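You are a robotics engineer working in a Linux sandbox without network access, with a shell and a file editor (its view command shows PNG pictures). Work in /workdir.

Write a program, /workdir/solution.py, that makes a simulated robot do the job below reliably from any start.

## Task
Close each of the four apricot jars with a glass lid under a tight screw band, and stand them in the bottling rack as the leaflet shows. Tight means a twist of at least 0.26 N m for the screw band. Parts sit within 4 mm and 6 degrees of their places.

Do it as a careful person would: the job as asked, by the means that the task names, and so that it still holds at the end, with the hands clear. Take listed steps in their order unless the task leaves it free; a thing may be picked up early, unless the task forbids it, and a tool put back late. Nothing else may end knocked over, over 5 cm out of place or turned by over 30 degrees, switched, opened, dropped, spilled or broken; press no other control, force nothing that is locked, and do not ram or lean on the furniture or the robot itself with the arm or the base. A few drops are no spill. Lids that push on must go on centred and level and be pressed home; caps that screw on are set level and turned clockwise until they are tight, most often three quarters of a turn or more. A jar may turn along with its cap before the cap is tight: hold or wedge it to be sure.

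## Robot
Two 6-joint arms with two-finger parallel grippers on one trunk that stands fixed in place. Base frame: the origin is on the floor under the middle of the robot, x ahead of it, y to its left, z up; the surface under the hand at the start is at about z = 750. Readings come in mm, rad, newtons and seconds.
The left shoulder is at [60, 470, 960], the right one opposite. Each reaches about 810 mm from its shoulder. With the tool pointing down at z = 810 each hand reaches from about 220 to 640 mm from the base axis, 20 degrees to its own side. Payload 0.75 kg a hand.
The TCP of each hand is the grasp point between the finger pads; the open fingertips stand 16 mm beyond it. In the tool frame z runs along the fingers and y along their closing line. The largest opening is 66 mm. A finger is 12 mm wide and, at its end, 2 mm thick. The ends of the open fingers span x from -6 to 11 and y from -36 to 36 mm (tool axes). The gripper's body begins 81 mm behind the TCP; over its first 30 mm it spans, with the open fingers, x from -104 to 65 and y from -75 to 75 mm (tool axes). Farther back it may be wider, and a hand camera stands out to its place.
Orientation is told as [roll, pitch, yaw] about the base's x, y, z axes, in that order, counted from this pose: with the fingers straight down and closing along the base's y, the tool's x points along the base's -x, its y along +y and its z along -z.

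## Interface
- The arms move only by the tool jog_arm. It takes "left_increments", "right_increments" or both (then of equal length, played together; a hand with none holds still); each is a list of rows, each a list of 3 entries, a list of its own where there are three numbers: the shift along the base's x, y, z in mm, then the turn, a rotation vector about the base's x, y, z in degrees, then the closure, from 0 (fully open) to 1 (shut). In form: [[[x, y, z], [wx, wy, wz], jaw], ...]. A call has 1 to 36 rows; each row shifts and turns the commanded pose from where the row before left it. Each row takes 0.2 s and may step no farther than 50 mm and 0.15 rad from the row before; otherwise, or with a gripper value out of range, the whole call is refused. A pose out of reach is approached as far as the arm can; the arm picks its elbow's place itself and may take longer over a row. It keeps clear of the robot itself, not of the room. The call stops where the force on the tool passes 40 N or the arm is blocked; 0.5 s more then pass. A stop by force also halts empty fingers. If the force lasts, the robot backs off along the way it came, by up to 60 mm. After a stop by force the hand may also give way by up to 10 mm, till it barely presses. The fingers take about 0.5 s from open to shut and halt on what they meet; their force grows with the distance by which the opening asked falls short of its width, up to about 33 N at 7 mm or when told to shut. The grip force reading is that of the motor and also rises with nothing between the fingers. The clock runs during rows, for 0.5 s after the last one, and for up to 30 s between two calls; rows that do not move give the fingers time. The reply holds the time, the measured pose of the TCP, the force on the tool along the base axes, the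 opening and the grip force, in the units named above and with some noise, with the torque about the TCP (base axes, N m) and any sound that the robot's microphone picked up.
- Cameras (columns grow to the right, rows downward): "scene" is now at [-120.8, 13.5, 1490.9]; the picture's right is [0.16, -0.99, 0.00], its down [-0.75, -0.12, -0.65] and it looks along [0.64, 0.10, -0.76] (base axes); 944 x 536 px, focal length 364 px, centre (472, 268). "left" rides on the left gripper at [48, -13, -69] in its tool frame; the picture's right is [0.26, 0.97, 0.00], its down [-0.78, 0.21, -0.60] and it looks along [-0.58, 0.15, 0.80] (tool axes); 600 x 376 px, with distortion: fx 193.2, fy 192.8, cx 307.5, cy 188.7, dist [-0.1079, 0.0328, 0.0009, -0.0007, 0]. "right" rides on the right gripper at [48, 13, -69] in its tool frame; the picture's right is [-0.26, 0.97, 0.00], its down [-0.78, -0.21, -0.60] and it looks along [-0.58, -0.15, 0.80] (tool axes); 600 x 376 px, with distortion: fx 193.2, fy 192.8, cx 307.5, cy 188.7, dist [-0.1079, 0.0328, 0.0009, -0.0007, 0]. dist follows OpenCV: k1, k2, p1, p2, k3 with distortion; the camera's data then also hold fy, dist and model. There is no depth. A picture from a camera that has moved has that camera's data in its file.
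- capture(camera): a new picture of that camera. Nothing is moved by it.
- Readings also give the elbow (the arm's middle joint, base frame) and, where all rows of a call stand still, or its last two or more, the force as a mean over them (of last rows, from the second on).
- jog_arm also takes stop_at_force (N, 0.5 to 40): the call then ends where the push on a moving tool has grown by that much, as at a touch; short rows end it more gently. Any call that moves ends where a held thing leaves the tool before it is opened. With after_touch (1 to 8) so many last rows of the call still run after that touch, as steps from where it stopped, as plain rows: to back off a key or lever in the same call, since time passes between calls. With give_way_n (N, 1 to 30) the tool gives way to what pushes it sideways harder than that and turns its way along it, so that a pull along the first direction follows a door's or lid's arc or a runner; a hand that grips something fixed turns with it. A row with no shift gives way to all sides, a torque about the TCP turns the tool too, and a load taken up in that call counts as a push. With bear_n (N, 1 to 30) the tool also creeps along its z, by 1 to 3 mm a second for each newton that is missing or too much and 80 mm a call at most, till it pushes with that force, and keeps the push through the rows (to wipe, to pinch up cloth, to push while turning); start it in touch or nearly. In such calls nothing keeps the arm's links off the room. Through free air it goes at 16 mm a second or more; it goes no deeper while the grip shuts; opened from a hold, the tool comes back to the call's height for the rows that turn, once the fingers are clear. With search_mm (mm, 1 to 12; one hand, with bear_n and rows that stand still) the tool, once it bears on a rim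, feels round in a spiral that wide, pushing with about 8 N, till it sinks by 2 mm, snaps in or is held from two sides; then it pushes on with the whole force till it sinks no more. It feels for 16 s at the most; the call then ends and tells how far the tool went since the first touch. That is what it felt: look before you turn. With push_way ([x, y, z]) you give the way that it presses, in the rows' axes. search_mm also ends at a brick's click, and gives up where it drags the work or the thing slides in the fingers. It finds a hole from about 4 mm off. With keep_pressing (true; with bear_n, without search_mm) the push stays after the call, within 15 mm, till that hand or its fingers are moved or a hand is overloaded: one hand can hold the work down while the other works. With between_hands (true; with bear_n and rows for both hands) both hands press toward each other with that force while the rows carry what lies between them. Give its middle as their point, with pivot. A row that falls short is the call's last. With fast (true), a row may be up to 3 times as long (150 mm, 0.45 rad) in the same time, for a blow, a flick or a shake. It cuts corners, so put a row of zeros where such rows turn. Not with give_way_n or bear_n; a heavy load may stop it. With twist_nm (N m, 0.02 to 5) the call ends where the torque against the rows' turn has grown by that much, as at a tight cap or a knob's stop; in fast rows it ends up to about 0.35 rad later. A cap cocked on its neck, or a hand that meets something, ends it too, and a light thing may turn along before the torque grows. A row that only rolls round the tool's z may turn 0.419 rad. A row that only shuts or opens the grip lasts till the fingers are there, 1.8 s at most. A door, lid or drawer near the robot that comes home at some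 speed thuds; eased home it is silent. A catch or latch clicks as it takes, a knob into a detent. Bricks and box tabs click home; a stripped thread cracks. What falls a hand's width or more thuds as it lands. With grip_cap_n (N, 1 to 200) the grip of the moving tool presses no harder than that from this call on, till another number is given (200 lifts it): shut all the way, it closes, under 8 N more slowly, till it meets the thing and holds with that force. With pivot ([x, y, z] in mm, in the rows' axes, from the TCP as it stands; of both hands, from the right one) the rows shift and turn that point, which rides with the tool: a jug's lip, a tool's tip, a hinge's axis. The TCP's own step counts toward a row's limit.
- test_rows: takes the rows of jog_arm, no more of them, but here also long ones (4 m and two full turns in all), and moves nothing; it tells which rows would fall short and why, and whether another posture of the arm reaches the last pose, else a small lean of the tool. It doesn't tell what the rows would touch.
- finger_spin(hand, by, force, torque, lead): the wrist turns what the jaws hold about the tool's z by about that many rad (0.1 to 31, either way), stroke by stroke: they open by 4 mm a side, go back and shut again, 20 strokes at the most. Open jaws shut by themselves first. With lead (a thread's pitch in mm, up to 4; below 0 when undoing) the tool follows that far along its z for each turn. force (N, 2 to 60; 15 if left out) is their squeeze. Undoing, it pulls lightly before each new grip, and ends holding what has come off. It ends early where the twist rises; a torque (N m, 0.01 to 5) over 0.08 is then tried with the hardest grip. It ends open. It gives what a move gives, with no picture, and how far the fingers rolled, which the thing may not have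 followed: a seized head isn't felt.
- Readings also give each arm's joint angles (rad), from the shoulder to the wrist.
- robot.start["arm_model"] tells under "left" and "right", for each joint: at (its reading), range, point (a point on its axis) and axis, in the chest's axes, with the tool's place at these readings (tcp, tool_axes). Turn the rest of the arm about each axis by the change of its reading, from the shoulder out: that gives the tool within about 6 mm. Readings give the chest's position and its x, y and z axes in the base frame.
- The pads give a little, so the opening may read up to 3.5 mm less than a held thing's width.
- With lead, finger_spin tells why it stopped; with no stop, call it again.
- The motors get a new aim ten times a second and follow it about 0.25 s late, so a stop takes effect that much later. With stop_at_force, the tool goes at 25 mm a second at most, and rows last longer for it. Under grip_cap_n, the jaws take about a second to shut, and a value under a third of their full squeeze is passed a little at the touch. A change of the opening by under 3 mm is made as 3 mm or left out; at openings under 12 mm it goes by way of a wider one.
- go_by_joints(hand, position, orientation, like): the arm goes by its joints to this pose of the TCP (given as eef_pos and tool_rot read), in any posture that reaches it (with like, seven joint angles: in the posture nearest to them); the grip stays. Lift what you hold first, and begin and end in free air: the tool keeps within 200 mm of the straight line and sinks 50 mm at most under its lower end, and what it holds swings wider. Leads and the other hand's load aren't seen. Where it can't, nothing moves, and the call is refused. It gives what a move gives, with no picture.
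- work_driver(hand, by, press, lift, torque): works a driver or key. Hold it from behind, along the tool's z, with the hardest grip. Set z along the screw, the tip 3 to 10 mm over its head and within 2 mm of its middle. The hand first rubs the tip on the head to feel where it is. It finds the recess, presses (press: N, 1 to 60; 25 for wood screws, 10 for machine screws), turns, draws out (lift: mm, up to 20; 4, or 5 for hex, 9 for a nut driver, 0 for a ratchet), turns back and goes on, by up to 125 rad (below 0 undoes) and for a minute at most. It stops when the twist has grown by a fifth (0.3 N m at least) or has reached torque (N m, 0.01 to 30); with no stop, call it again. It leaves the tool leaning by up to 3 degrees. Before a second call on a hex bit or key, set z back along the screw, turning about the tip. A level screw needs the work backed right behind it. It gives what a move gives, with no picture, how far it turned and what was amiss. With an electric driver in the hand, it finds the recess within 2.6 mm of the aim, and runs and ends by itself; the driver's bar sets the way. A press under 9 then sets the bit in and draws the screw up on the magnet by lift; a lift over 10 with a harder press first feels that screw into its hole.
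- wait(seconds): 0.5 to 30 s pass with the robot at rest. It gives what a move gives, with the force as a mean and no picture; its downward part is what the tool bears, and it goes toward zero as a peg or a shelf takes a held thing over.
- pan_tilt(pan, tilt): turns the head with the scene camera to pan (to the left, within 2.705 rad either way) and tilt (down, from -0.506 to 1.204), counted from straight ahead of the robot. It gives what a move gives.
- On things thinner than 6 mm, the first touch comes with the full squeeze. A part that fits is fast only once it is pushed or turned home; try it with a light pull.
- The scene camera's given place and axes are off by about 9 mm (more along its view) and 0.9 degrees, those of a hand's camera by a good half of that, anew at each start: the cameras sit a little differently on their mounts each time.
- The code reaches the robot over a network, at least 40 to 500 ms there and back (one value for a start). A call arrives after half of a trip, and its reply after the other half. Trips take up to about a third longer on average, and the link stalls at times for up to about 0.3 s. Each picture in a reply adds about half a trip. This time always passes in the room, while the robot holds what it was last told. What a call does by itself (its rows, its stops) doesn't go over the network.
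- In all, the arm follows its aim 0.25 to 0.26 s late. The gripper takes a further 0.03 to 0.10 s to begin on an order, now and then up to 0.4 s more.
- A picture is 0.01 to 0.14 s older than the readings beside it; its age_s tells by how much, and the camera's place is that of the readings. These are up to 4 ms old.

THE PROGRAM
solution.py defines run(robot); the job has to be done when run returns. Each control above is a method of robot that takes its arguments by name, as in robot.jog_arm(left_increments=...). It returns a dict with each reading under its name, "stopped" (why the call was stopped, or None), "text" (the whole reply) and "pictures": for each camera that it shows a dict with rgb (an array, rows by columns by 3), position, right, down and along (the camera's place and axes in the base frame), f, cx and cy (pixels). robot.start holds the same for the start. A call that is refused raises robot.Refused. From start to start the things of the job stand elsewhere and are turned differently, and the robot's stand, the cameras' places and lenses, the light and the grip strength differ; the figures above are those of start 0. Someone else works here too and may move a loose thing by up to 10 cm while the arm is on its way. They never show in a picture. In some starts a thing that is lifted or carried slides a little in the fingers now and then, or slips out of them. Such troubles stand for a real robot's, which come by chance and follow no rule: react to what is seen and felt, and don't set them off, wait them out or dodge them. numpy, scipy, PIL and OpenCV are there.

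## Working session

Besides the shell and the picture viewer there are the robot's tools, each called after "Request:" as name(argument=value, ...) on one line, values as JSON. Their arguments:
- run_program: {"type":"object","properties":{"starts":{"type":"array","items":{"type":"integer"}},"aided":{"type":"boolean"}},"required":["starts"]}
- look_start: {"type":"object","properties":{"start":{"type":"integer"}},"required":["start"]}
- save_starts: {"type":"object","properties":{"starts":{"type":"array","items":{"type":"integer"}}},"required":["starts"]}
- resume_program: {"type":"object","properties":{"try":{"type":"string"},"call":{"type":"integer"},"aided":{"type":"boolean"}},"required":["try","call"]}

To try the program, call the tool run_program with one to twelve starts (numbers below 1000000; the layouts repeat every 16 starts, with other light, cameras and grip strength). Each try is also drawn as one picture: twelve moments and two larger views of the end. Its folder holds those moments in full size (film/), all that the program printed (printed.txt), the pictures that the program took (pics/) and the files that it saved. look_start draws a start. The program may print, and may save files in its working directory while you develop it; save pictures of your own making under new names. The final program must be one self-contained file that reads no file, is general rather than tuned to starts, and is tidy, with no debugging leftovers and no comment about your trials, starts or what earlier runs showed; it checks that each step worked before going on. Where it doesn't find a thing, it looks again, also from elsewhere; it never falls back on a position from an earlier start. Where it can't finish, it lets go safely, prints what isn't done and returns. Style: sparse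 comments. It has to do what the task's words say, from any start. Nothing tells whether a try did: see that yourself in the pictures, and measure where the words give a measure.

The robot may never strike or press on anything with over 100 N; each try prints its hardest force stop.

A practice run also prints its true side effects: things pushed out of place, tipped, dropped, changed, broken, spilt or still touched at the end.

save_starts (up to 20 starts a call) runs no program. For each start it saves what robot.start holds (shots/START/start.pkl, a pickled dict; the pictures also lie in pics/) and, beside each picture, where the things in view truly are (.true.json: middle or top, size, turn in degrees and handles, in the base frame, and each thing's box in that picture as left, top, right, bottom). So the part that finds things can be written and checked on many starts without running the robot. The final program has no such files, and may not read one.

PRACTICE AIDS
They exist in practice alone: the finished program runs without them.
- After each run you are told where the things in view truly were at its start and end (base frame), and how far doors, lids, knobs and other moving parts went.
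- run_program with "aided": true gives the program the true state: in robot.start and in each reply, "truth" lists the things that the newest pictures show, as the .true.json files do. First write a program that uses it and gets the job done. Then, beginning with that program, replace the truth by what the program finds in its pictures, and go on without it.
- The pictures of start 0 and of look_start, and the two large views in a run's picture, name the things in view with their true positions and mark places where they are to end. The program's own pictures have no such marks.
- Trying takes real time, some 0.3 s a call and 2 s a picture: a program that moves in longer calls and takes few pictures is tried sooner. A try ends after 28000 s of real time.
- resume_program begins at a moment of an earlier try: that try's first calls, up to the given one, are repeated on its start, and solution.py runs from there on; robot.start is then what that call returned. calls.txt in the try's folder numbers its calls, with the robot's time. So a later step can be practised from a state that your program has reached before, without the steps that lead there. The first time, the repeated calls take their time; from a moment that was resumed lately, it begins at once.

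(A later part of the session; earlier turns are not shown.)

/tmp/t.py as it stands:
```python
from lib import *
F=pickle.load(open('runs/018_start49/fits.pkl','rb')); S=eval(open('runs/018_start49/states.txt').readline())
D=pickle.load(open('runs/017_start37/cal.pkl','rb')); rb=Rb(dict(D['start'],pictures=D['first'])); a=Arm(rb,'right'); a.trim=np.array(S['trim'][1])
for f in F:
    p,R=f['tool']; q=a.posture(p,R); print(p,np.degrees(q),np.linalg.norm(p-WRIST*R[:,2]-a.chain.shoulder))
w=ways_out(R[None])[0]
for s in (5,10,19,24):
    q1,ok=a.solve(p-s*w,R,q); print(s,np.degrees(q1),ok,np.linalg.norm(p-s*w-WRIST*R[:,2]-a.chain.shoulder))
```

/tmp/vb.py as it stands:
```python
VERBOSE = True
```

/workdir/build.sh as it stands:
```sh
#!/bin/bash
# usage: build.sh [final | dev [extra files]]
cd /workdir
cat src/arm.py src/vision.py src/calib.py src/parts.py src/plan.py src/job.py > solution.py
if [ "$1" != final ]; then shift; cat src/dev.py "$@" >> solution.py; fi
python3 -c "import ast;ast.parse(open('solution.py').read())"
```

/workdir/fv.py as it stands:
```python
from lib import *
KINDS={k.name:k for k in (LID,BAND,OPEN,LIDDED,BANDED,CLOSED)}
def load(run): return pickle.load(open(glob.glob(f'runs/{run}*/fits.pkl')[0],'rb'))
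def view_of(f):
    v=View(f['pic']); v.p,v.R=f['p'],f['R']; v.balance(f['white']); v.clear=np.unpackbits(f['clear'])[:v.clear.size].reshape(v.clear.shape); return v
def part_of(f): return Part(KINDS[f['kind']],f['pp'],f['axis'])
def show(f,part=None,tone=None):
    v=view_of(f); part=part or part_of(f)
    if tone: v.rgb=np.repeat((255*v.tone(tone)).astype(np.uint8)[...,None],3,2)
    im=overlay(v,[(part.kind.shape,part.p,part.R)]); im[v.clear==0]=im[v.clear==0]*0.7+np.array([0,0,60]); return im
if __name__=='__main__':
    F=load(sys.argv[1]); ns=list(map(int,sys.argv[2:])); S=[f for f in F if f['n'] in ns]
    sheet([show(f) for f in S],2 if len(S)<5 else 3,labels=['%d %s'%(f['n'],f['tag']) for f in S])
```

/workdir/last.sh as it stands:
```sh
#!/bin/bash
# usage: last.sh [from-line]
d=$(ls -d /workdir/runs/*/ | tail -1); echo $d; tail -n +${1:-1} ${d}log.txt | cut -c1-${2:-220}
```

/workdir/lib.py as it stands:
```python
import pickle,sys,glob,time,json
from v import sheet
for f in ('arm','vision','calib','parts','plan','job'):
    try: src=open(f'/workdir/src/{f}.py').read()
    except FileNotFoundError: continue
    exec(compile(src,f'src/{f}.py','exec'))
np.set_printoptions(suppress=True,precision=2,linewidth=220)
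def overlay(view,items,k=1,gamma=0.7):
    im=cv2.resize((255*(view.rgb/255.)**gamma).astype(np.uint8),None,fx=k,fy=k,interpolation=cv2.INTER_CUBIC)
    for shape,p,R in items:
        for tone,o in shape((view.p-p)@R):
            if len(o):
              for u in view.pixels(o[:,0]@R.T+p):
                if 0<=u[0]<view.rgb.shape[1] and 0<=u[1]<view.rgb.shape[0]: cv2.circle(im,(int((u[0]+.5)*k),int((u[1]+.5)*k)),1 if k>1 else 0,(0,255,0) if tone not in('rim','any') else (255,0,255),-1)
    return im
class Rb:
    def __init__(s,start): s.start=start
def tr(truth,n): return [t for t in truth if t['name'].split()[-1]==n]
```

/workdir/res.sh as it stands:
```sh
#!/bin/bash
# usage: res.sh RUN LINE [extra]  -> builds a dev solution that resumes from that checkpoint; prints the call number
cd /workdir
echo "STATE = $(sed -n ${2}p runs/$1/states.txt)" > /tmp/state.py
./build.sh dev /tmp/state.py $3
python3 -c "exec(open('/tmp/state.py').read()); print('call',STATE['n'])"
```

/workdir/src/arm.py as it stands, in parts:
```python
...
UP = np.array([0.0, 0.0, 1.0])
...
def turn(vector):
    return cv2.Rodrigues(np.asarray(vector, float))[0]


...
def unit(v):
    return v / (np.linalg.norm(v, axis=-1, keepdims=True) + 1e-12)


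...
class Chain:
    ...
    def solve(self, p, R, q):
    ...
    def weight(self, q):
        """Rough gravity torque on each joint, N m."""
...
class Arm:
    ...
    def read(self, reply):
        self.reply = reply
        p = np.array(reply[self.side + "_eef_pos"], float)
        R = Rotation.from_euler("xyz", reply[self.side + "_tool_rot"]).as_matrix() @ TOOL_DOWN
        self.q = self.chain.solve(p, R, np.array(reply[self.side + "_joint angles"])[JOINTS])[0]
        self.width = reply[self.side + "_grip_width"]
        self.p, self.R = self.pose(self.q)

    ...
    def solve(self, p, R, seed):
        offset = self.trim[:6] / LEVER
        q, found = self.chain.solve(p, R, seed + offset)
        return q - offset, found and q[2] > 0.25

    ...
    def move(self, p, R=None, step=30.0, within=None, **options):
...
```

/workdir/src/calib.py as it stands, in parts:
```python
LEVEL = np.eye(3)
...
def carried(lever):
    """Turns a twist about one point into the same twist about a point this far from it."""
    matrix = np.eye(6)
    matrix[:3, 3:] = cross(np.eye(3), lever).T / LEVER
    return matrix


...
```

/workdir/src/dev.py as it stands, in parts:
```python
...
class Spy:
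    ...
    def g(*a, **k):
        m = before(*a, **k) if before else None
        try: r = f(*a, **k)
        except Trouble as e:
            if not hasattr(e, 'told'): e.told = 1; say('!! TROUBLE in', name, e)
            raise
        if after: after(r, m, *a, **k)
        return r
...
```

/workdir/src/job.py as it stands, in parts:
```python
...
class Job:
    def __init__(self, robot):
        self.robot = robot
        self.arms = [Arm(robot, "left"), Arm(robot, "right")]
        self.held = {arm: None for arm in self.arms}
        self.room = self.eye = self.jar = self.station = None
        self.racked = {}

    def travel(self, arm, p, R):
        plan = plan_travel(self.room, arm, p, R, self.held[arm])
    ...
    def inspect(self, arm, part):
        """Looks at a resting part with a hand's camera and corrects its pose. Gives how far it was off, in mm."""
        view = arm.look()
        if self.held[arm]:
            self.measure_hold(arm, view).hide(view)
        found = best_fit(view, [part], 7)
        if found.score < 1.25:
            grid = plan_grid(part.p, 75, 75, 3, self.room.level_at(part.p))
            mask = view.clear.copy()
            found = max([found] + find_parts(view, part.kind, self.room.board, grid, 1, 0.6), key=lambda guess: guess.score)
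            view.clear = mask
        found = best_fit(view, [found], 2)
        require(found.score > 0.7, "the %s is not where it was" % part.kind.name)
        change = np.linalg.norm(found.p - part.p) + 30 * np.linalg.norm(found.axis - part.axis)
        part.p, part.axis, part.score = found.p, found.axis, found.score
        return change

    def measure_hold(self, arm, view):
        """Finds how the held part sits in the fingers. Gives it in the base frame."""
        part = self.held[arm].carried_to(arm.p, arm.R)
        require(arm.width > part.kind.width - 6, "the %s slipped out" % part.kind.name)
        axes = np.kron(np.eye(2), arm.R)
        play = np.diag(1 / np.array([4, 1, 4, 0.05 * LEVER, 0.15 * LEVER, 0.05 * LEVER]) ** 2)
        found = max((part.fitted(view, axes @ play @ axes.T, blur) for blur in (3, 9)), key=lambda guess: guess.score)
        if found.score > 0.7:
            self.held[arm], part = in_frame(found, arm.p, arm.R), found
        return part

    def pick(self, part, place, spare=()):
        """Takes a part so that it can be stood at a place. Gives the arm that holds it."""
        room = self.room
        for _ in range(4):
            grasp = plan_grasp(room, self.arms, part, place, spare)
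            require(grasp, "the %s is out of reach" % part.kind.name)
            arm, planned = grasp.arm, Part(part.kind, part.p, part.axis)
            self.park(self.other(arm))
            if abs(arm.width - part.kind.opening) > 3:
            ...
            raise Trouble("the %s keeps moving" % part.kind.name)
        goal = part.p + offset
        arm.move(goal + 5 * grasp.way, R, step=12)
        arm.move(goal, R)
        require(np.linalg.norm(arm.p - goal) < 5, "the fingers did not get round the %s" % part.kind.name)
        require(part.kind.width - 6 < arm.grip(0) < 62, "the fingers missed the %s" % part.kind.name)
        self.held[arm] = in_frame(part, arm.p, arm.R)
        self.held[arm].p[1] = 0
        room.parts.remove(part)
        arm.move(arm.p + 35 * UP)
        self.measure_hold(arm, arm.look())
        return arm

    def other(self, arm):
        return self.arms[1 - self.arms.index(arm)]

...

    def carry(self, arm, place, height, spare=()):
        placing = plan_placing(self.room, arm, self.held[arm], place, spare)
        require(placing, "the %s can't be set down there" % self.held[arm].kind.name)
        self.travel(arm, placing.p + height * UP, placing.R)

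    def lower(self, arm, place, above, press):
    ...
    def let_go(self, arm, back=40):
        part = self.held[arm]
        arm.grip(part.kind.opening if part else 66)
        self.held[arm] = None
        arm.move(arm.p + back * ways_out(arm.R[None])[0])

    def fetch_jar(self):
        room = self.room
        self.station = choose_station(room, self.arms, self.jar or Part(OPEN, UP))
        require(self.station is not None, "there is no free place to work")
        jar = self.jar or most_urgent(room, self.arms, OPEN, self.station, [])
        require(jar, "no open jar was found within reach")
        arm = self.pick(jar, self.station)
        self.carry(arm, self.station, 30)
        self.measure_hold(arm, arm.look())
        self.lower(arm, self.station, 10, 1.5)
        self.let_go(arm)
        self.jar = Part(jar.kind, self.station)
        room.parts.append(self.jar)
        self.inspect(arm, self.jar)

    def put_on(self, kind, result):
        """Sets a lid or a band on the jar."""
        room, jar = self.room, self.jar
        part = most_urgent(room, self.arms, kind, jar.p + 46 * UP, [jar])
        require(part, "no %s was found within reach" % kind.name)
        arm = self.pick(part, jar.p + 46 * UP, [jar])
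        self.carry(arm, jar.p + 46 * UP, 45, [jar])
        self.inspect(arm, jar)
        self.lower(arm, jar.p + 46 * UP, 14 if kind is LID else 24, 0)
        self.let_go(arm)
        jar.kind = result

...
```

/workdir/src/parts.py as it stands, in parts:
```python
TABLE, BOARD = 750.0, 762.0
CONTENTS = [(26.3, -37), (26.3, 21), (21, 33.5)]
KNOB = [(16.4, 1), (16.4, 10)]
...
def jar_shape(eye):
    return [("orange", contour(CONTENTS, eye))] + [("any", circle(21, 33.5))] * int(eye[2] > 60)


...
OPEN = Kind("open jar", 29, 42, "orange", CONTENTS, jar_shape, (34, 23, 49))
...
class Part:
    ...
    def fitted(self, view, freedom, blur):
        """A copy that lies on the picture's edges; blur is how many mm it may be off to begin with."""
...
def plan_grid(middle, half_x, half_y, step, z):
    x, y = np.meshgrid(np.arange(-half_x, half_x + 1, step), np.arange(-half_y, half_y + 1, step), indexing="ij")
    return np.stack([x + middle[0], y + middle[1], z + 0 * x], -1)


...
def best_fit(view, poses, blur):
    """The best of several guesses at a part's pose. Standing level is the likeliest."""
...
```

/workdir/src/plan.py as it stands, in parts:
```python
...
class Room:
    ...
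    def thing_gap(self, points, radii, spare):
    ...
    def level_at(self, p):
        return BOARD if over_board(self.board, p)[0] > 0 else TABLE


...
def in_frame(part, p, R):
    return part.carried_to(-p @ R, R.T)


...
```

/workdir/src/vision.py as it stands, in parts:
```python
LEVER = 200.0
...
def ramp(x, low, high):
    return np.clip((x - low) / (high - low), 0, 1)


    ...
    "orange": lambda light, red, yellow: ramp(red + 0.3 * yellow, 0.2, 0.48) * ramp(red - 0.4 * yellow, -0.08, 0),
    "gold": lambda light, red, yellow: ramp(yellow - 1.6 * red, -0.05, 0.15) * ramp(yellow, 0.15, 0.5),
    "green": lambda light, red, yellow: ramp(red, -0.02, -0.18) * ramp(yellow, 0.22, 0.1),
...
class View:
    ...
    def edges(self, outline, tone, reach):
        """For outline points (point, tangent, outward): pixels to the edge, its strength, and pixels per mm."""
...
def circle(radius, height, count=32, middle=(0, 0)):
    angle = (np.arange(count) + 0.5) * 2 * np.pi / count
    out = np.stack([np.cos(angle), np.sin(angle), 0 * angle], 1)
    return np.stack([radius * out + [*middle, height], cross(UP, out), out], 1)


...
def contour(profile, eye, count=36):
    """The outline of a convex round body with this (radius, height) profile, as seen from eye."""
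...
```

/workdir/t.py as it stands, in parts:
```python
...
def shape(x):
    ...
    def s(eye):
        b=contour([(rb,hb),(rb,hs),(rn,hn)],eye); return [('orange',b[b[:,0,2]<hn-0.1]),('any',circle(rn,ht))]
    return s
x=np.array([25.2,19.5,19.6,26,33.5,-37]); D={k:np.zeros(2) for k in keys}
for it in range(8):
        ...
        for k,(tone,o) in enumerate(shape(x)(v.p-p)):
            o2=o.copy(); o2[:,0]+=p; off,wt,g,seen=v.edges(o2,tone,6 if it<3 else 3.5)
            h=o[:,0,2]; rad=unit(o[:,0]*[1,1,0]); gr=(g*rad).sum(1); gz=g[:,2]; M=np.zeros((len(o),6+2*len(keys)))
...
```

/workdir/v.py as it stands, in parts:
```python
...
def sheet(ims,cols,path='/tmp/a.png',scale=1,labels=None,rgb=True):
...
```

View /tmp/a.png

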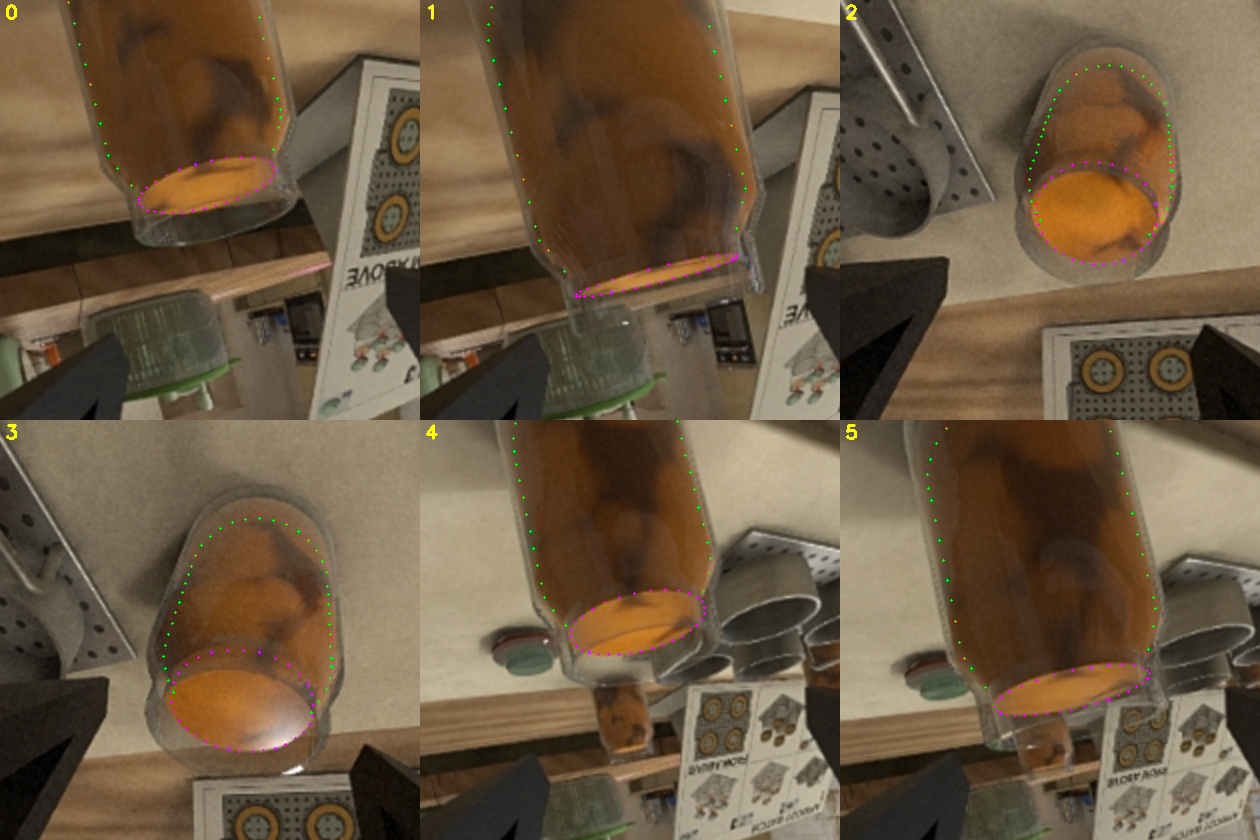

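```bash
cd /workdir; sed -i 's/^    "gold": lambda/    "syrup": lambda light, red, yellow: 0.7 * (light + red + yellow),\n    "gold": lambda/' src/vision.py; sed -i "s/('any',circle(rn,ht))/('syrup',circle(rn,ht))/; s/x=np.array(\[25.2,19.5,19.6,26,33.5,-37\])/x=np.array([25.6,18,19.6,29,33.5,-33])/; s/6 if it<3/8 if it<4/" t.py; python3 t.py
```

```text
[ 25.7   17.68  20.47  29.12  32.71 -25.14] [0.07 0.37 0.08 0.52 0.08 0.36] {(np.float64(436.2), np.float64(-193.4), np.float64(804.0)): array([ 0.78, -1.14]), (np.float64(616.2), np.float64(149.6), np.float64(804.0)): array([ 1.68, -1.07]), (np.float64(715.2), np.float64(-72.4), np.float64(804.0)): array([ 0.79, -1.01])}
```

View /tmp/a.png

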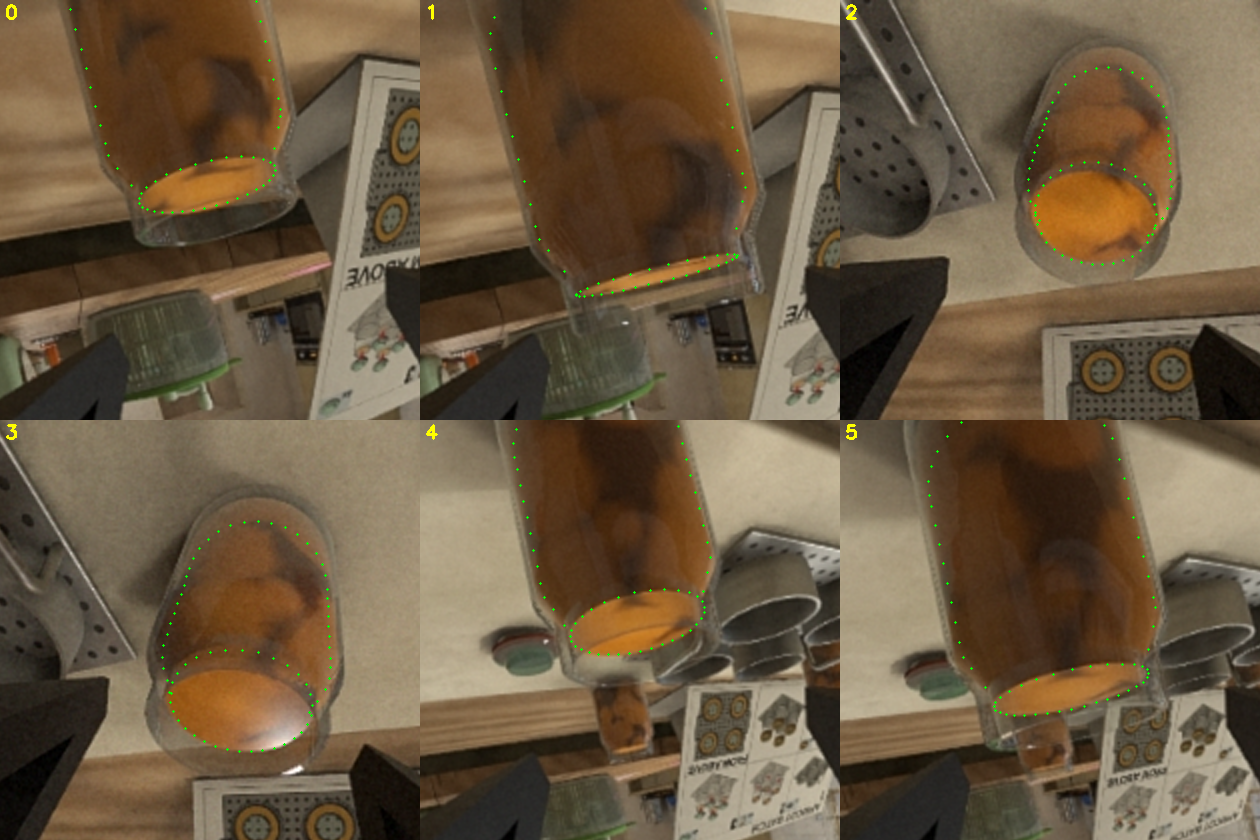

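```bash
cd /workdir; cat > t.py <<'E'
from fv import *
data=[]
for run in ('020','022','024','025'):
    for f in load(run):
        if f['kind']=='open jar' and f['tag']=='inspect':
            J=[np.array(t['centre'])+[2.2,3.6,0] for t in tr(f['truth'],'jar')]; J=min(J,key=lambda x:np.linalg.norm(x-f['pp']))
            data.append((view_of(f),J,run,f['n']))
keys=sorted({tuple(d[1]) for d in data})
def through(eye,ring,r,h):
    c=eye+(ring[:,0]-eye)*(h-eye[2])/(ring[0,0,2]-eye[2]); return ring[np.hypot(c[:,0],c[:,1])<r]
def shape(x):
    rb,hs,rn,hn,ht,hb,rm=x
    def s(eye):
        b=contour([(rb,hb),(rb,hs),(rn,hn)],eye); sy,mo=circle(rn,ht),circle(rm,42); a,c=through(eye,sy,rm,42),through(eye,mo,rn,ht)
        if len(a)+len(c)<18: a,c=sy,mo[:0]
        return [('orange',b[b[:,0,2]<hn-0.1]),('syrup',a),('syrup',c)]
    return s
x=np.array([25.6,18,20.4,29,32.7,-33,21.3]); D={k:np.zeros(2) for k in keys}; N=7
for it in range(8):
    A=[];b=[];w=[]
    for v,J,run,n in data:
        p=J+[*D[tuple(J)],0]
        for k,(tone,o) in enumerate(shape(x)(v.p-p)):
            if not len(o): continue
            o2=o.copy(); o2[:,0]+=p; off,wt,g,seen=v.edges(o2,tone,6 if it<4 else 3.5)
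            h=o[:,0,2]; rad=unit(o[:,0]*[1,1,0]); gr=(g*rad).sum(1); gz=g[:,2]; M=np.zeros((len(o),N+2*len(keys)))
            if k==0:
                t=np.clip((h-x[1])/(x[3]-x[1]),0,1); M[:,0]=gr*(1-t); M[:,2]=gr*t; M[:,1]=gz*(1-t)*(h>x[1]-.01); M[:,3]=gz*t; M[:,5]=gz*(h<x[5]+.01)
            elif k==1: M[:,2]=gr; M[:,4]=gz
            else: M[:,6]=gr
            i=keys.index(tuple(J)); M[:,N+2*i:N+2+2*i]=g[:,:2]; A.append(M); b.append(off); w.append(wt/(1+(off/1.5)**2))
    A=np.vstack(A);b=np.concatenate(b);w=np.concatenate(w); H=(A.T*w)@A+np.diag([.1]*N+[1.]*(2*len(keys))); st=np.linalg.solve(H,(A.T*w)@b-np.r_[np.zeros(N),np.concatenate([D[k] for k in keys])])
    x=x+st[:N]
    for i,k in enumerate(keys): D[k]=D[k]+st[N+2*i:N+2+2*i]
print(x,np.sqrt(np.diag(np.linalg.inv(H)))[:N],list(D.values()))
sheet([overlay(v,[(shape(x),J+[*D[tuple(J)],0],LEVEL)],2,1)[:420,380:800] for v,J,_,_ in data[4:7]],3)
E
python3 t.py
```

```text
[ 25.8   16.71  20.96  28.8   32.55 -26.57  20.59] [0.08 0.49 0.09 0.6  0.07 0.42 0.21] [array([ 1.47, -0.5 ]), array([ 0.02, -0.79]), array([ 1.62, -0.73])]
```

View /tmp/a.png

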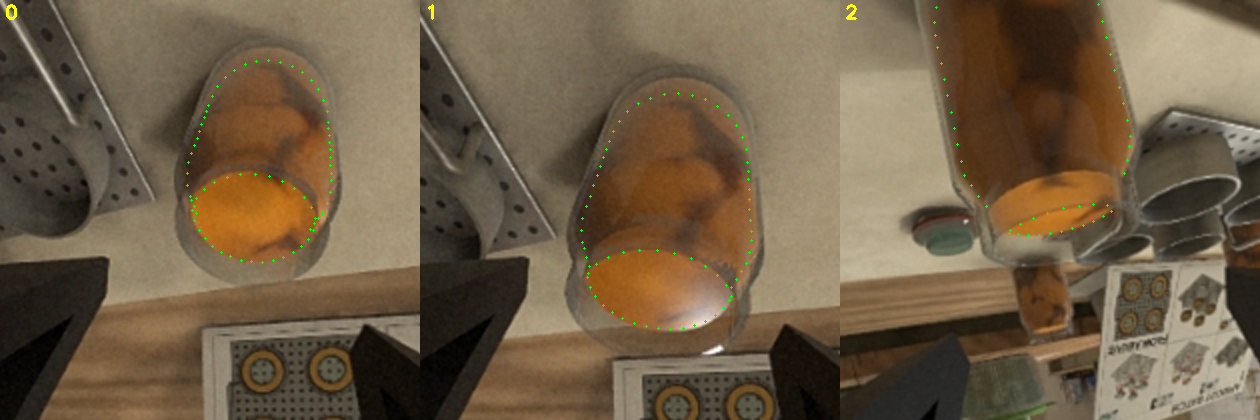

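```bash
cd /workdir; python3 - <<'E'
s=open('src/parts.py').read()
s=s.replace("CONTENTS = [(26.3, -37), (26.3, 21), (21, 33.5)]","CONTENTS = [(25.8, -34), (25.8, 18), (20.7, 32.6)]")
s=s.replace('''    return [("orange", contour(CONTENTS, eye))] + [("any", circle(21, 33.5))] * int(eye[2] > 60)
''','''    """The fruit's sides, and as much of the syrup's surface as shows through the jar's mouth."""
    body, lit = contour(CONTENTS, eye), circle(*CONTENTS[-1])
    if eye[2] - 42 > 0.5 * np.hypot(*eye[:2]):
        lit[lit[:, 2] @ eye > 0.12 * np.hypot(*eye[:2]), 0, 2] = 42
    return [("orange", body[body[:, 0, 2] < 24]), ("syrup", lit)]
''')
open('src/parts.py','w').write(s)
E
cat > t.py <<'E'
from fv import *
for run in ('022','024','025'):
    for f in load(run):
        if f['kind']=='open jar' and f['tag']=='inspect':
            J=[np.array(t['centre'])+[2.2,3.6,0] for t in tr(f['truth'],'jar')]; J=min(J,key=lambda x:np.linalg.norm(x-f['pp'])); v=view_of(f)
            R=[best_fit(v,[best_fit(v,[Part(OPEN,J+d)],7)],2) for d in ([4,0,0],[-3,3,0],[0,-4,0])]
            print(run,f['n'],[(r.p-J)[:2] for r in R],np.round([r.score for r in R],2))
E
python3 t.py
```

```text
022 57 [array([ 1.33, -0.84]), array([ 1.31, -0.81]), array([ 1.31, -0.86])] [1.28 1.28 1.28]
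022 64 [array([-1.07, -1.3 ]), array([-1.08, -1.3 ]), array([-1.06, -1.3 ])] [1.21 1.21 1.21]
024 80 [array([-0.24, -0.88]), array([-0.25, -0.9 ]), array([-0.27, -0.91])] [1.03 1.04 1.04]
024 82 [array([ 0.3 , -0.74]), array([ 0.3 , -0.74]), array([ 0.3 , -0.74])] [0.89 0.89 0.89]
025 57 [array([ 1.45, -1.07]), array([ 1.45, -1.07]), array([ 1.46, -1.06])] [1.38 1.38 1.38]
025 62 [array([ 0.1 , -1.99]), array([ 0.1 , -1.99]), array([ 0.1, -2. ])] [1.31 1.31 1.31]
025 65 [array([ 0.97, -0.77]), array([ 0.97, -0.77]), array([ 0.97, -0.77])] [1.39 1.4  1.4 ]
025 67 [array([ 0.87, -1.06]), array([ 0.87, -1.06]), array([ 0.87, -1.06])] [1.38 1.38 1.38]
025 69 [array([ 0.43, -1.86]), array([ 0.43, -1.86]), array([ 0.44, -1.86])] [1.29 1.29 1.29]
025 72 [array([ 1.31, -0.73]), array([ 1.3 , -0.73]), array([ 1.31, -0.73])] [1.39 1.39 1.39]
025 79 [array([ 0.51, -1.73]), array([ 0.5 , -1.73]), array([ 0.51, -1.73])] [1.3 1.3 1.3]
```

```bash
cd /workdir; ./res.sh 018_start49 1 /tmp/x.py
```

```text
call 52
```

Request:
resume_program(try="018_start49", call=52, aided=true)

```text
start 49: the program ran to its end; ended at 165 s after 57 calls; force stops 0; side effects: ww bottling jar4 is still touched; picture: runs/026_start49/film.png
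truly, at the start (base frame, mm): apricot preserve jar middle [614.0, 146.0, 804.0], turned 20.0 degrees; glass jar lid middle [537.0, 397.0, 760.0], turned 37.0 degrees; apricot preserve jar middle [713.0, -76.0, 804.0], turned -171.0 degrees; glass jar lid middle [454.0, -340.0, 772.0], turned 10.0 degrees; apricot preserve jar middle [432.0, 151.0, 804.0], turned 62.0 degrees; glass jar lid middle [575.0, 233.0, 772.0], turned 167.0 degrees; apricot preserve jar middle [434.0, -197.0, 804.0], turned 84.0 degrees; glass jar lid middle [603.0, -190.0, 772.0], turned 120.0 degrees; screw band middle [630.0, 320.0, 771.0], turned -90.0 degrees; screw band middle [615.0, -379.0, 771.0], turned -144.0 degrees; screw band middle [525.0, 320.0, 771.0], turned -90.0 degrees; screw band middle [710.0, -334.0, 771.0], turned 21.0 degrees; bottling rack middle [555.0, -10.0, 784.0], turned -90.0 degrees; bottling board middle [570.0, -10.0, 756.0], turned -90.0 degrees
truly, at the end (base frame, mm): apricot preserve jar middle [614.0, 146.0, 804.0], turned 20.0 degrees; glass jar lid middle [537.0, 397.0, 760.0], turned 37.0 degrees; apricot preserve jar middle [713.0, -76.0, 804.0], turned -171.0 degrees; glass jar lid middle [454.0, -340.0, 772.0], turned 10.0 degrees; apricot preserve jar middle [432.0, 151.0, 804.0], turned 62.0 degrees; glass jar lid middle [575.0, 233.0, 772.0], turned 167.0 degrees; apricot preserve jar middle [784.0, -262.0, 959.0], turned 64.0 degrees; glass jar lid middle [603.0, -190.0, 772.0], turned 120.0 degrees; screw band middle [630.0, 320.0, 771.0], turned -90.0 degrees; screw band middle [615.0, -379.0, 771.0], turned -144.0 degrees; screw band middle [525.0, 320.0, 771.0], turned -90.0 degrees; screw band middle [710.0, -334.0, 771.0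], turned 21.0 degrees; khaki shorts middle [591.0, -523.0, 783.0], its own corners (two of the hem, then the upper outer ends) [[601.0, -478.0, 751.0], [472.0, -487.0, 751.0], [473.0, -591.0, 756.0], [621.0, -617.0, 752.0]], the middle of its top edge [515.0, -544.0, 751.0], 18% lying open; bottling board middle [570.0, -10.0, 756.0], turned -90.0 degrees; bottling rack middle [555.0, -10.0, 784.0], turned -90.0 degrees
FAILED Trouble('done')
```

```bash
cd /workdir; ./last.sh 2 250
```

```text
/workdir/runs/026_start49/
   0 #55 pick open jar [ 436.4 -192.5  804. ] T0 s1.30 jar err [-1.3  2.1 -0. ] T0 y84
  87 #57   inspect r open jar [ 437.7 -194.5  804. ] T0 s1.37 jar err [ 0.   0.1 -0. ] T0 y84 change 2.4
  91 #61   inspect r open jar [ 436.6 -195.   804. ] T0 s1.31 jar err [-1.1 -0.4  0. ] T0 y84 change 1.2
  95 #64   grip r 57.3 [ 433.2 -196.6  839. ]
  97 #66   hold r w57.3 [25.7  0.2 23.3] [-46.4   0.9] open jar [ 435.4 -194.1  836.4] T2 s1.17 jar err [-1.3 -0.5 -0.6] T1 y84
 109 #73 560 q [ 15.5  15.9 106.7   0.7   2.9   0.4] sag [ 0.   0.3  0.1 -0.5  0.2  0.4] w 7.20 lift [ 0.1 -0.7 -2.5 -4.2] [ 597.9 -314.1 1000.5] [1.7, 0.1, -6.4]
 118 #79 620 q [15.5 25.7 90.8  0.8  9.   0.2] sag [ 0.2  0.3  0.1 -2.7  0.3  2.8] w 8.42 lift [ 0.1 -0.9 -2.7 -4.4] [ 653.7 -295.6 1004.6] [4.4, 0.3, -5.3]
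 127 #85 660 q [15.5 32.9 78.3  0.9 14.3  0.2] sag [-0.1  0.2  0.1  0.6 -0.1 -0.6] w 9.23 lift [ 0.  -0.5 -2.2 -3.8] [ 693.  -283.6 1005.6] [4.1, 0.6, -5.3]
 137 #91 690 q [15.5 39.1 67.4  0.9 19.1  0.2] sag [-0.1  0.2  0.   0.9  0.3 -0.8] w 9.84 lift [ 0.  -0.8 -2.4 -3.8] [ 722.1 -279.3 1004.6] [-0.2, -0.4, -7.0]
 146 #97 710 q [15.5 43.7 58.8  0.9 23.   0.2] sag [ 0.1  0.2  0.  -0.5 -0.   0.3] w 10.25 lift [ 0.2 -0.4 -1.9 -3.6] [ 741.3 -270.7 1007. ] [5.2, 1.1, -3.8]
 155 #103 730 q [15.5 49.3 48.3  0.9 27.9  0.2] sag [-0.   0.2 -0.1  0.3  0.4 -0.2] w 10.67 lift [-0.  -0.2 -1.8 -3.7] [ 760.5 -267.7 1009.4] [6.9, 1.7, -4.3]
 164 #109 750 q [15.5 57.  33.5  0.9 35.   0.2] sag [ 0.1  0.2  0.4 -0.6  0.2  0.4] w 11.10 lift [ 0.1  0.1 -1.  -1.8] [ 780.2 -259.   993.3] [19.5, 5.1, -3.9]
 164 #109 Trouble('done') [('run', 1368), ('run', 1297), ('work', 1291), ('_exp', 1396)]
 164 #109 end
```

```bash
cd /workdir; python3 - <<'E'
s=open('src/job.py').read()
s=s.replace('''        room.parts.remove(part)
        arm.move(arm.p + 35 * UP)
''','''        room.parts.remove(part)
        if part.kind.half > 20:
            self.draw_in(arm, part)
        arm.move(arm.p + 35 * UP)
''')
s=s.replace('''    def other(self, arm):''','''    def draw_in(self, arm, jar):
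        """The shoulder can't lift a jar at full stretch, so that is slid nearer first."""
        needed = 48 * (abs(arm.chain.weight(arm.q)[1]) - self.strength)
        inward = unit((arm.chain.shoulder - jar.p) * [1, 1, 0])
        for share in (1, 0.8, 0.6, 0.4) if needed > 0 else ():
            for angle in np.radians([0, 20, -20, 40, -40, 55, -55]):
                shift = turn(UP * angle) @ inward * share * needed / np.cos(angle)
                track = jar.p - 30 * UP + np.linspace(0.5, 1, 4)[:, None] * shift
                if self.room.thing_gap(track, 29, ()).min() > 8 and self.room.level_at(track[-1] + 25 * inward) <= jar.p[2] - 35:
                    arm.move(arm.p + shift + 3 * UP, step=10)
                    return

    def other(self, arm):''')
s=s.replace("        self.racked = {}\n","        self.racked = {}\n        self.strength = 10.5\n")
open('src/job.py','w').write(s)
E
./res.sh 018_start49 1 /tmp/vb.py
```

```text
call 52
```

Request:
resume_program(try="018_start49", call=52, aided=true)

```text
start 49: the program ran to its end; ended at 176 s after 66 calls; force stops 0; side effects: ww bottling band2 is still touched; ww bottling band2 does not stay where it was left; picture: runs/027_start49/film.png
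truly, at the start (base frame, mm): apricot preserve jar middle [614.0, 146.0, 804.0], turned 20.0 degrees; glass jar lid middle [537.0, 397.0, 760.0], turned 37.0 degrees; apricot preserve jar middle [713.0, -76.0, 804.0], turned -171.0 degrees; glass jar lid middle [454.0, -340.0, 772.0], turned 10.0 degrees; apricot preserve jar middle [432.0, 151.0, 804.0], turned 62.0 degrees; glass jar lid middle [575.0, 233.0, 772.0], turned 167.0 degrees; apricot preserve jar middle [434.0, -197.0, 804.0], turned 84.0 degrees; glass jar lid middle [603.0, -190.0, 772.0], turned 120.0 degrees; screw band middle [630.0, 320.0, 771.0], turned -90.0 degrees; screw band middle [615.0, -379.0, 771.0], turned -144.0 degrees; screw band middle [525.0, 320.0, 771.0], turned -90.0 degrees; screw band middle [710.0, -334.0, 771.0], turned 21.0 degrees; bottling rack middle [555.0, -10.0, 784.0], turned -90.0 degrees; bottling board middle [570.0, -10.0, 756.0], turned -90.0 degrees
truly, at the end (base frame, mm): apricot preserve jar middle [614.0, 146.0, 804.0], turned 20.0 degrees; glass jar lid middle [537.0, 397.0, 760.0], turned 37.0 degrees; apricot preserve jar middle [341.0, 3.0, 792.0], turned -146.0 degrees; glass jar lid middle [341.0, 3.0, 838.0], turned 44.0 degrees; apricot preserve jar middle [432.0, 151.0, 804.0], turned 62.0 degrees; glass jar lid middle [575.0, 233.0, 772.0], turned 167.0 degrees; apricot preserve jar middle [434.0, -197.0, 804.0], turned 84.0 degrees; glass jar lid middle [603.0, -190.0, 772.0], turned 120.0 degrees; screw band middle [630.0, 320.0, 771.0], turned -90.0 degrees; screw band middle [340.0, 2.0, 883.0], turned -125.0 degrees; screw band middle [525.0, 320.0, 771.0], turned -90.0 degrees; screw band middle [710.0, -334.0, 771.0], turned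 21.0 degrees; bottling rack middle [555.0, -10.0, 784.0], turned -90.0 degrees; bottling board middle [570.0, -10.0, 756.0], turned -90.0 degrees
FAILED Trouble('the jar with a lid is not where it was')
```

```bash
cd /workdir; ./last.sh 2 170 | grep -v "    swing" | head -90
```

```text
/workdir/runs/027_start49/
   0 #55 pick open jar [711.8 -71.3 804. ] T0 s0.97 jar err [-3.9 -0.   0. ] T0 y-171
  89 #57   inspect r open jar [716.7 -73.3 804. ] T0 s1.30 jar err [ 1. -2.  0.] T0 y-171 change 5.3
  93 #60     move r from [683.5 -87.8 886.9] to [703.2 -81.1 859.8] miss [-1.  -0.2  0. ] ang 0.3 q [ 30.7  60.6  50.6 -10.8   6.3  12.3] F [10.5, 9.1, -4.1] True
  93 #61   inspect r open jar [714.1 -73.6 804.1] T0 s1.27 jar err [-1.6 -2.3  0.1] T0 y-171 change 2.7
  96 #62     move r from [702.3 -81.3 859.8] to [709.3 -76.4 843.7] miss [-0.5 -0.6  1. ] ang 0.2 q [ 30.8  64.6  45.5 -11.    7.6  12.5] F [-9.6, -8.2, 1.7] True
  97 #63     move r from [708.8 -77.  844.7] to [711.6 -75.1 839.5] miss [-0.1 -0.  -1.1] ang 0.2 q [30.8 66.4 43.1 -9.6  8.1 11.5] F [-10.3, -7.9, 2.1] True
  98 #64   grip r 57.3 [711.6 -74.8 838.5]
  99 #65     move r from [711.6 -74.8 838.5] to [680.5 -93.6 841.5] miss [13.1  9.4 -1.6] ang 0.0 q [ 30.9  60.5  54.7 -37.6   3.3  40. ] F [4.2, 7.6, -7.8] True
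 101 #66     move r from [693.6 -84.2 839.9] to [693.6 -84.2 874.9] miss [-1.9 -0.6 -8.1] ang 0.0 q [ 31.   57.1  55.8 -18.2   5.6  20.2] F [8.5, 8.3, -7.3] True
 101 #67   hold r w57.3 [23.6 -0.1 15.9] [-47.6   2.9] open jar [694.8 -83.  838.5] T7 s0.81 jar err [-2.  -2.6  6.5] T4 y-171
 103 #68     move r from [691.7 -84.8 866.8] to [691.7 -84.8 901.8] miss [-0.7  0.2 -5.1] ang 0.0 q [31.  54.1 55.5 -8.4  9.1 10.2] F [-1.2, -0.4, -7.4] True
 107 #70     move r from [340.   -2.5 915.6] to [341.   -0.9 850.4] miss [-1.7 -2.2 -3. ] ang 0.8 q [ 59.3  27.9 114.2  10.1 -16.3  -3.4] F [0.5, 1.4, 0.5] True
 107 #71   hold r w57.0 [23.2  0.9 18.8] [-52.9   1.7] open jar [338.8   0.1 817.7] T12 s0.91 jar err [-0.3  1.5  4.7] T4 y-146
 114 #77     move r from [339.4  -3.1 847.4] to [336.6  -7.9 830.6] miss [-0.1  0.6  0.4] ang 0.1 q [ 60.   34.  119.3   7.5 -39.4  -1.4] F [-0.4, 0.5, -7.3] True
 116 #78     move r from [336.5  -7.3 831. ] to [336.6  -7.9 819.1] miss [2.  1.4 7.9] ang 1.3 q [ 60.   35.4 118.9   8.  -41.4  -1. ] F [-1.7, -3.8, 5.2] True
 116 #78   lowered r miss [2.3 1.9 6.6] lean 69 open jar [342.3   1.9 798.6] T1 s0.00 jar err [0.1 1.2 4.6] T6 y-147
 119 #80     move r from [338.6  -6.4 826.6] to [326.6 -25.5 859.6] miss [-1.5 -0.7 -0.5] ang 0.0 q [ 60.1  27.4 125.2   7.9 -39.5  -1.2] F [2.8, 3.2, -5.8] True
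 119 #80   let go jar err [-0.8 -2.8  6.6] T0 y-147 | 
 119 #81   inspect r open jar [340.9   1.9 792. ] T0 s1.33 jar err [-2.2 -2.8 -0. ] T0 y-147 change 2.1
 125 #83     move r from [ 309.5 -590.2 1036.7] to [ 309.9 -590.1 1000. ] miss [-0.8  0.1 -0.5] ang 0.7 q [-26.4 -14.  117.2   0.7  79.    0.3] F [0.9, -0.5, 2.8] True
 125 #84 survey j(340,1)1.3 j(436,-192)1.3 j(613,147)1.3 j(432,150)1.3 b(621,-377)1.5 b(716,-331)1.4 b(527,323)1.4 b(632,324)1.2 l(455,-337)1.3 l(571,233)1.3 l(603,-187)1
 125 #84 pick glass lid [ 455.8 -337.6  772. ] T0 s1.30 lid err [-3.1 -0.2 -0. ] T0 y10
 130 #87   inspect r glass lid [ 458.5 -337.9  772. ] T0 s1.43 lid err [-0.3 -0.6 -0. ] T0 y10 change 2.8
 134 #89     move r from [ 454.7 -338.1  844.9] to [ 458.5 -337.9  814. ] miss [-0.4 -0.9 -1.3] ang 0.3 q [ 17.4  26.3 103.3   1.   52.1  -1.5] F [-5.5, -0.6, 1.7] True
 134 #90   inspect r glass lid [ 458.6 -337.8  772. ] T0 s1.37 lid err [-0.2 -0.4 -0. ] T0 y10 change 0.2
 136 #91     move r from [ 458.1 -338.8  812.7] to [ 458.6 -337.8  795. ] miss [-1.  0. -1.] ang 0.2 q [ 17.6  28.5 103.8   0.9  49.3  -1.3] F [0.1, 0.8, 1.7] True
 137 #92     move r from [ 457.6 -337.8  794. ] to [ 458.6 -337.8  790. ] miss [-0.8 -0.4 -0.2] ang 0.3 q [ 17.6  29.1 103.8   0.7  48.9  -1.3] F [0.5, 0.2, 2.3] True
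 139 #93   grip r 32.1 [ 458.2 -338.1  790.1]
 140 #94     move r from [ 458.2 -338.1  790.1] to [ 458.2 -338.1  825.1] miss [3.3 1.4 2.4] ang 0.0 q [ 17.7  24.7 102.5   0.6  53.7  -1.2] F [0.1, -0.9, -4.2] True
 140 #95   hold r w32.1 [-1.7 -0.3 16.3] [-5.5  0.5] glass lid [ 463.4 -336.5  811.2] T5 s1.42 lid err [-0.5 -0.2  1.2] T1 y9
 143 #96     move r from [ 461.5 -336.8  827.5] to [ 461.5 -336.8  897.5] miss [1.3 0.5 2.3] ang 0.0 q [17.7 17.8 97.8  0.6 64.9 -1.6] F [-0.3, -0.8, -4.9] True
 144 #98   hold r w32.1 [-2.8  0.3 18.7] [-3.1 -0.6] glass lid [340.5   3.5 880.6] T3 s1.44 lid err [ 0.4 -0.2 -0.4] T6 y44
 144 #98   inspect r open jar [342.2   3.5 792. ] T0 s1.17 jar err [-0.8 -1.2 -0. ] T0 y-147 change 2.2
 146 #99     move r from [338.3  -0.6 898.9] to [340.2   0.4 870.5] miss [-0.1  0.4  0.1] ang 0.3 q [58.8 42.  62.4 -0.2 73.9  5.3] F [-5.0, -9.3, -2.4] True
 148 #100     move r from [340.1   0.7 870.5] to [340.2   0.4 856.5] miss [-0.5 -0.   0.6] ang 0.2 q [58.8 42.9 63.3  0.  72.4  5.2] F [3.5, 4.1, 6.1] True
 148 #100   lowered r miss [-0.5 -0.   0.6] lean 3 glass lid [341.7   3.5 838.5] T0 s0.00 lid err [ 0.7 -0.2 -0.5] T3 y44
 151 #102     move r from [340.    0.5 857.1] to [339.1  -0.1 897. ] miss [-0.5  0.4  2.3] ang 0.0 q [58.8 40.2 60.   0.2 78.   4.9] F [-0.7, -1.0, -4.0] True
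 151 #102   let go lid err [-1.3 -1.2  0.5] T0 y44 | jar err [-1.3 -1.2  0.5] T0 y-146
 154 #104 survey J(342,3)1.2 j(436,-192)1.3 j(613,147)1.3 j(432,150)1.3 b(621,-377)1.4 b(716,-331)1.4 b(527,323)1.4 b(632,324)1.2 l(571,233)1.3 l(603,-187)1.3 l(530,392)1
 154 #104 pick screw band [ 621.8 -377.2  771. ] T0 s1.44 band err [ 1.7 -2.2 -0. ] T0 y-144
 161 #107   inspect r screw band [ 620.  -375.4  771. ] T0 s1.67 band err [-0.1 -0.4  0. ] T0 y-144 change 2.6
 164 #109     move r from [ 622.1 -377.1  838.4] to [ 620.  -375.4  806. ] miss [-0.8 -0.3 -1.6] ang 0.5 q [  8.8  54.4  51.7   0.9  75.6 -30.7] F [-12.8, -1.9, 1.1] True
 164 #110   inspect r screw band [ 620.3 -375.   771. ] T0 s1.53 band err [0.1 0.1 0. ] T0 y-144 change 0.5
 166 #111     move r from [ 619.2 -375.7  804.4] to [ 620.3 -375.   787. ] miss [-2.9 -1.2 -2.8] ang 0.9 q [  8.7  56.2  52.1   1.   74.  -30.3] F [-5.1, -1.4, 1.9] True
 167 #112     move r from [ 617.4 -376.2  784.2] to [ 620.3 -375.   782. ] miss [-2.3 -1.6 -2.7] ang 0.7 q [  8.7  56.7  52.1   0.8  73.4 -30.1] F [-11.0, -2.0, 3.4] True
 169 #113   grip r 55.2 [ 620.1 -374.6  779.3]
 170 #114     move r from [ 620.1 -374.6  779.3] to [ 620.1 -374.6  814.3] miss [ 2.  -0.   0.8] ang 0.0 q [  8.9  54.   50.4   0.7  76.8 -29.9] F [-2.0, 0.0, -3.1] True
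 170 #115   hold r w55.2 [-2.   0.   5.8] [ 3.9 -0.2] screw band [ 623.7 -373.3  809.2] T4 s1.27 band err [-0.5 -0.3  1.2] T2 y-144
 175 #117     move r from [342.    2.5 927.7] to [341.4   2.2 888.9] miss [-0.4 -1.1  1.7] ang 0.3 q [58.6 48.1 47.   0.4 90.4  0.3] F [1.4, 2.2, 2.4] True
 175 #118   hold r w55.2 [-1.8  0.4  6.6] [ 4.1 -1.1] screw band [341.4   2.3 884. ] T1 s1.48 band err [-0.7 -1.4  1. ] T3 y-125
 175 #118 !! TROUBLE in inspect the jar with a lid is not where it was
 175 #118 Trouble('the jar with a lid is not where it was') [('run', 1383), ('run', 1312), ('work', 1306), ('step', 1299), ('put_on', 1230), ('inspect', 1120), ('require'
 175 #118 end
```

```bash
cd /workdir; python3 - <<'E'
from fv import *
F=load('027'); S=[f for f in F if f['n'] in (67,71,95,98,115,118)][:6]; S=[f for f in F if f['n'] in (67,71,95,115,118) or (f['n']==98 and f['tag']=='inspect')]
sheet([show(f)[:300,100:500] for f in S],3,labels=['%d %s'%(f['n'],f['tag']) for f in S])
E
```

```text
(no output)
```

View /tmp/a.png

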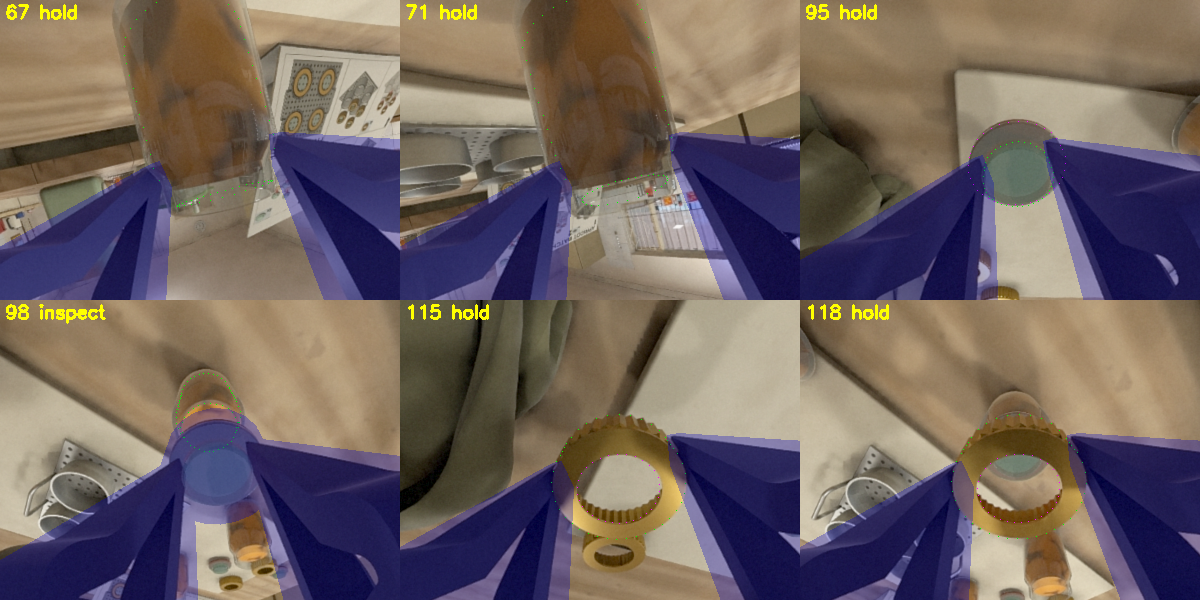

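```bash
cd /workdir; python3 - <<'E'
s=open('src/job.py').read()
a=s.index("        axes = np.kron(np.eye(2), arm.R)"); b=s.index("    def pick(")
s=s[:a]+'''        about_pads = np.kron(np.eye(2), arm.R.T) @ carried(part.kind.contact * part.axis)
        guesses = []
        for slide, degrees, blur, doubt in ((0.25, 0.1, 2, 0), (3, 0.1, 6, 0.06), (3, 6, 3, 0.12), (3, 6, 9, 0.12)):
            play = np.array([slide, 0.5, slide, 0.3, np.radians(degrees) * LEVER, 0.3])
            guesses.append(part.fitted(view, about_pads.T @ np.diag(play ** -2) @ about_pads, blur))
            guesses[-1].score -= doubt
        found = max(guesses, key=lambda guess: guess.score)
        if found.score > 0.7:
            self.held[arm], part = in_frame(found, arm.p, arm.R), found
        return part

'''+s[b:]
s=s.replace('''    def carry(self, arm, place, height, spare=()):''','''    def carry(self, arm, place, height, spare=(), aside=0):''')
s=s.replace('''        self.travel(arm, placing.p + height * UP, placing.R)
''','''        ahead = unit((placing.R[:, 2] - placing.R[:, 0]) * [1, 1, 0])
        self.travel(arm, placing.p + height * UP + aside * ramp(-placing.R[2, 2], 0.75, 0.98) * ahead, placing.R)
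''')
s=s.replace("self.carry(arm, jar.p + 46 * UP, 45, [jar])","self.carry(arm, jar.p + 46 * UP, 55, [jar], 42)")
s=s.replace('''        self.let_go(arm)
        jar.kind = result
''','''        self.let_go(arm)
        jar.kind = result
        self.inspect(arm, jar)
''')
s=s.replace("grid = plan_grid(part.p, 75, 75, 3,","grid = plan_grid(part.p, 111, 111, 3,")
open('src/job.py','w').write(s)
E
./res.sh 027_start49 3
```

```text
call 102
```

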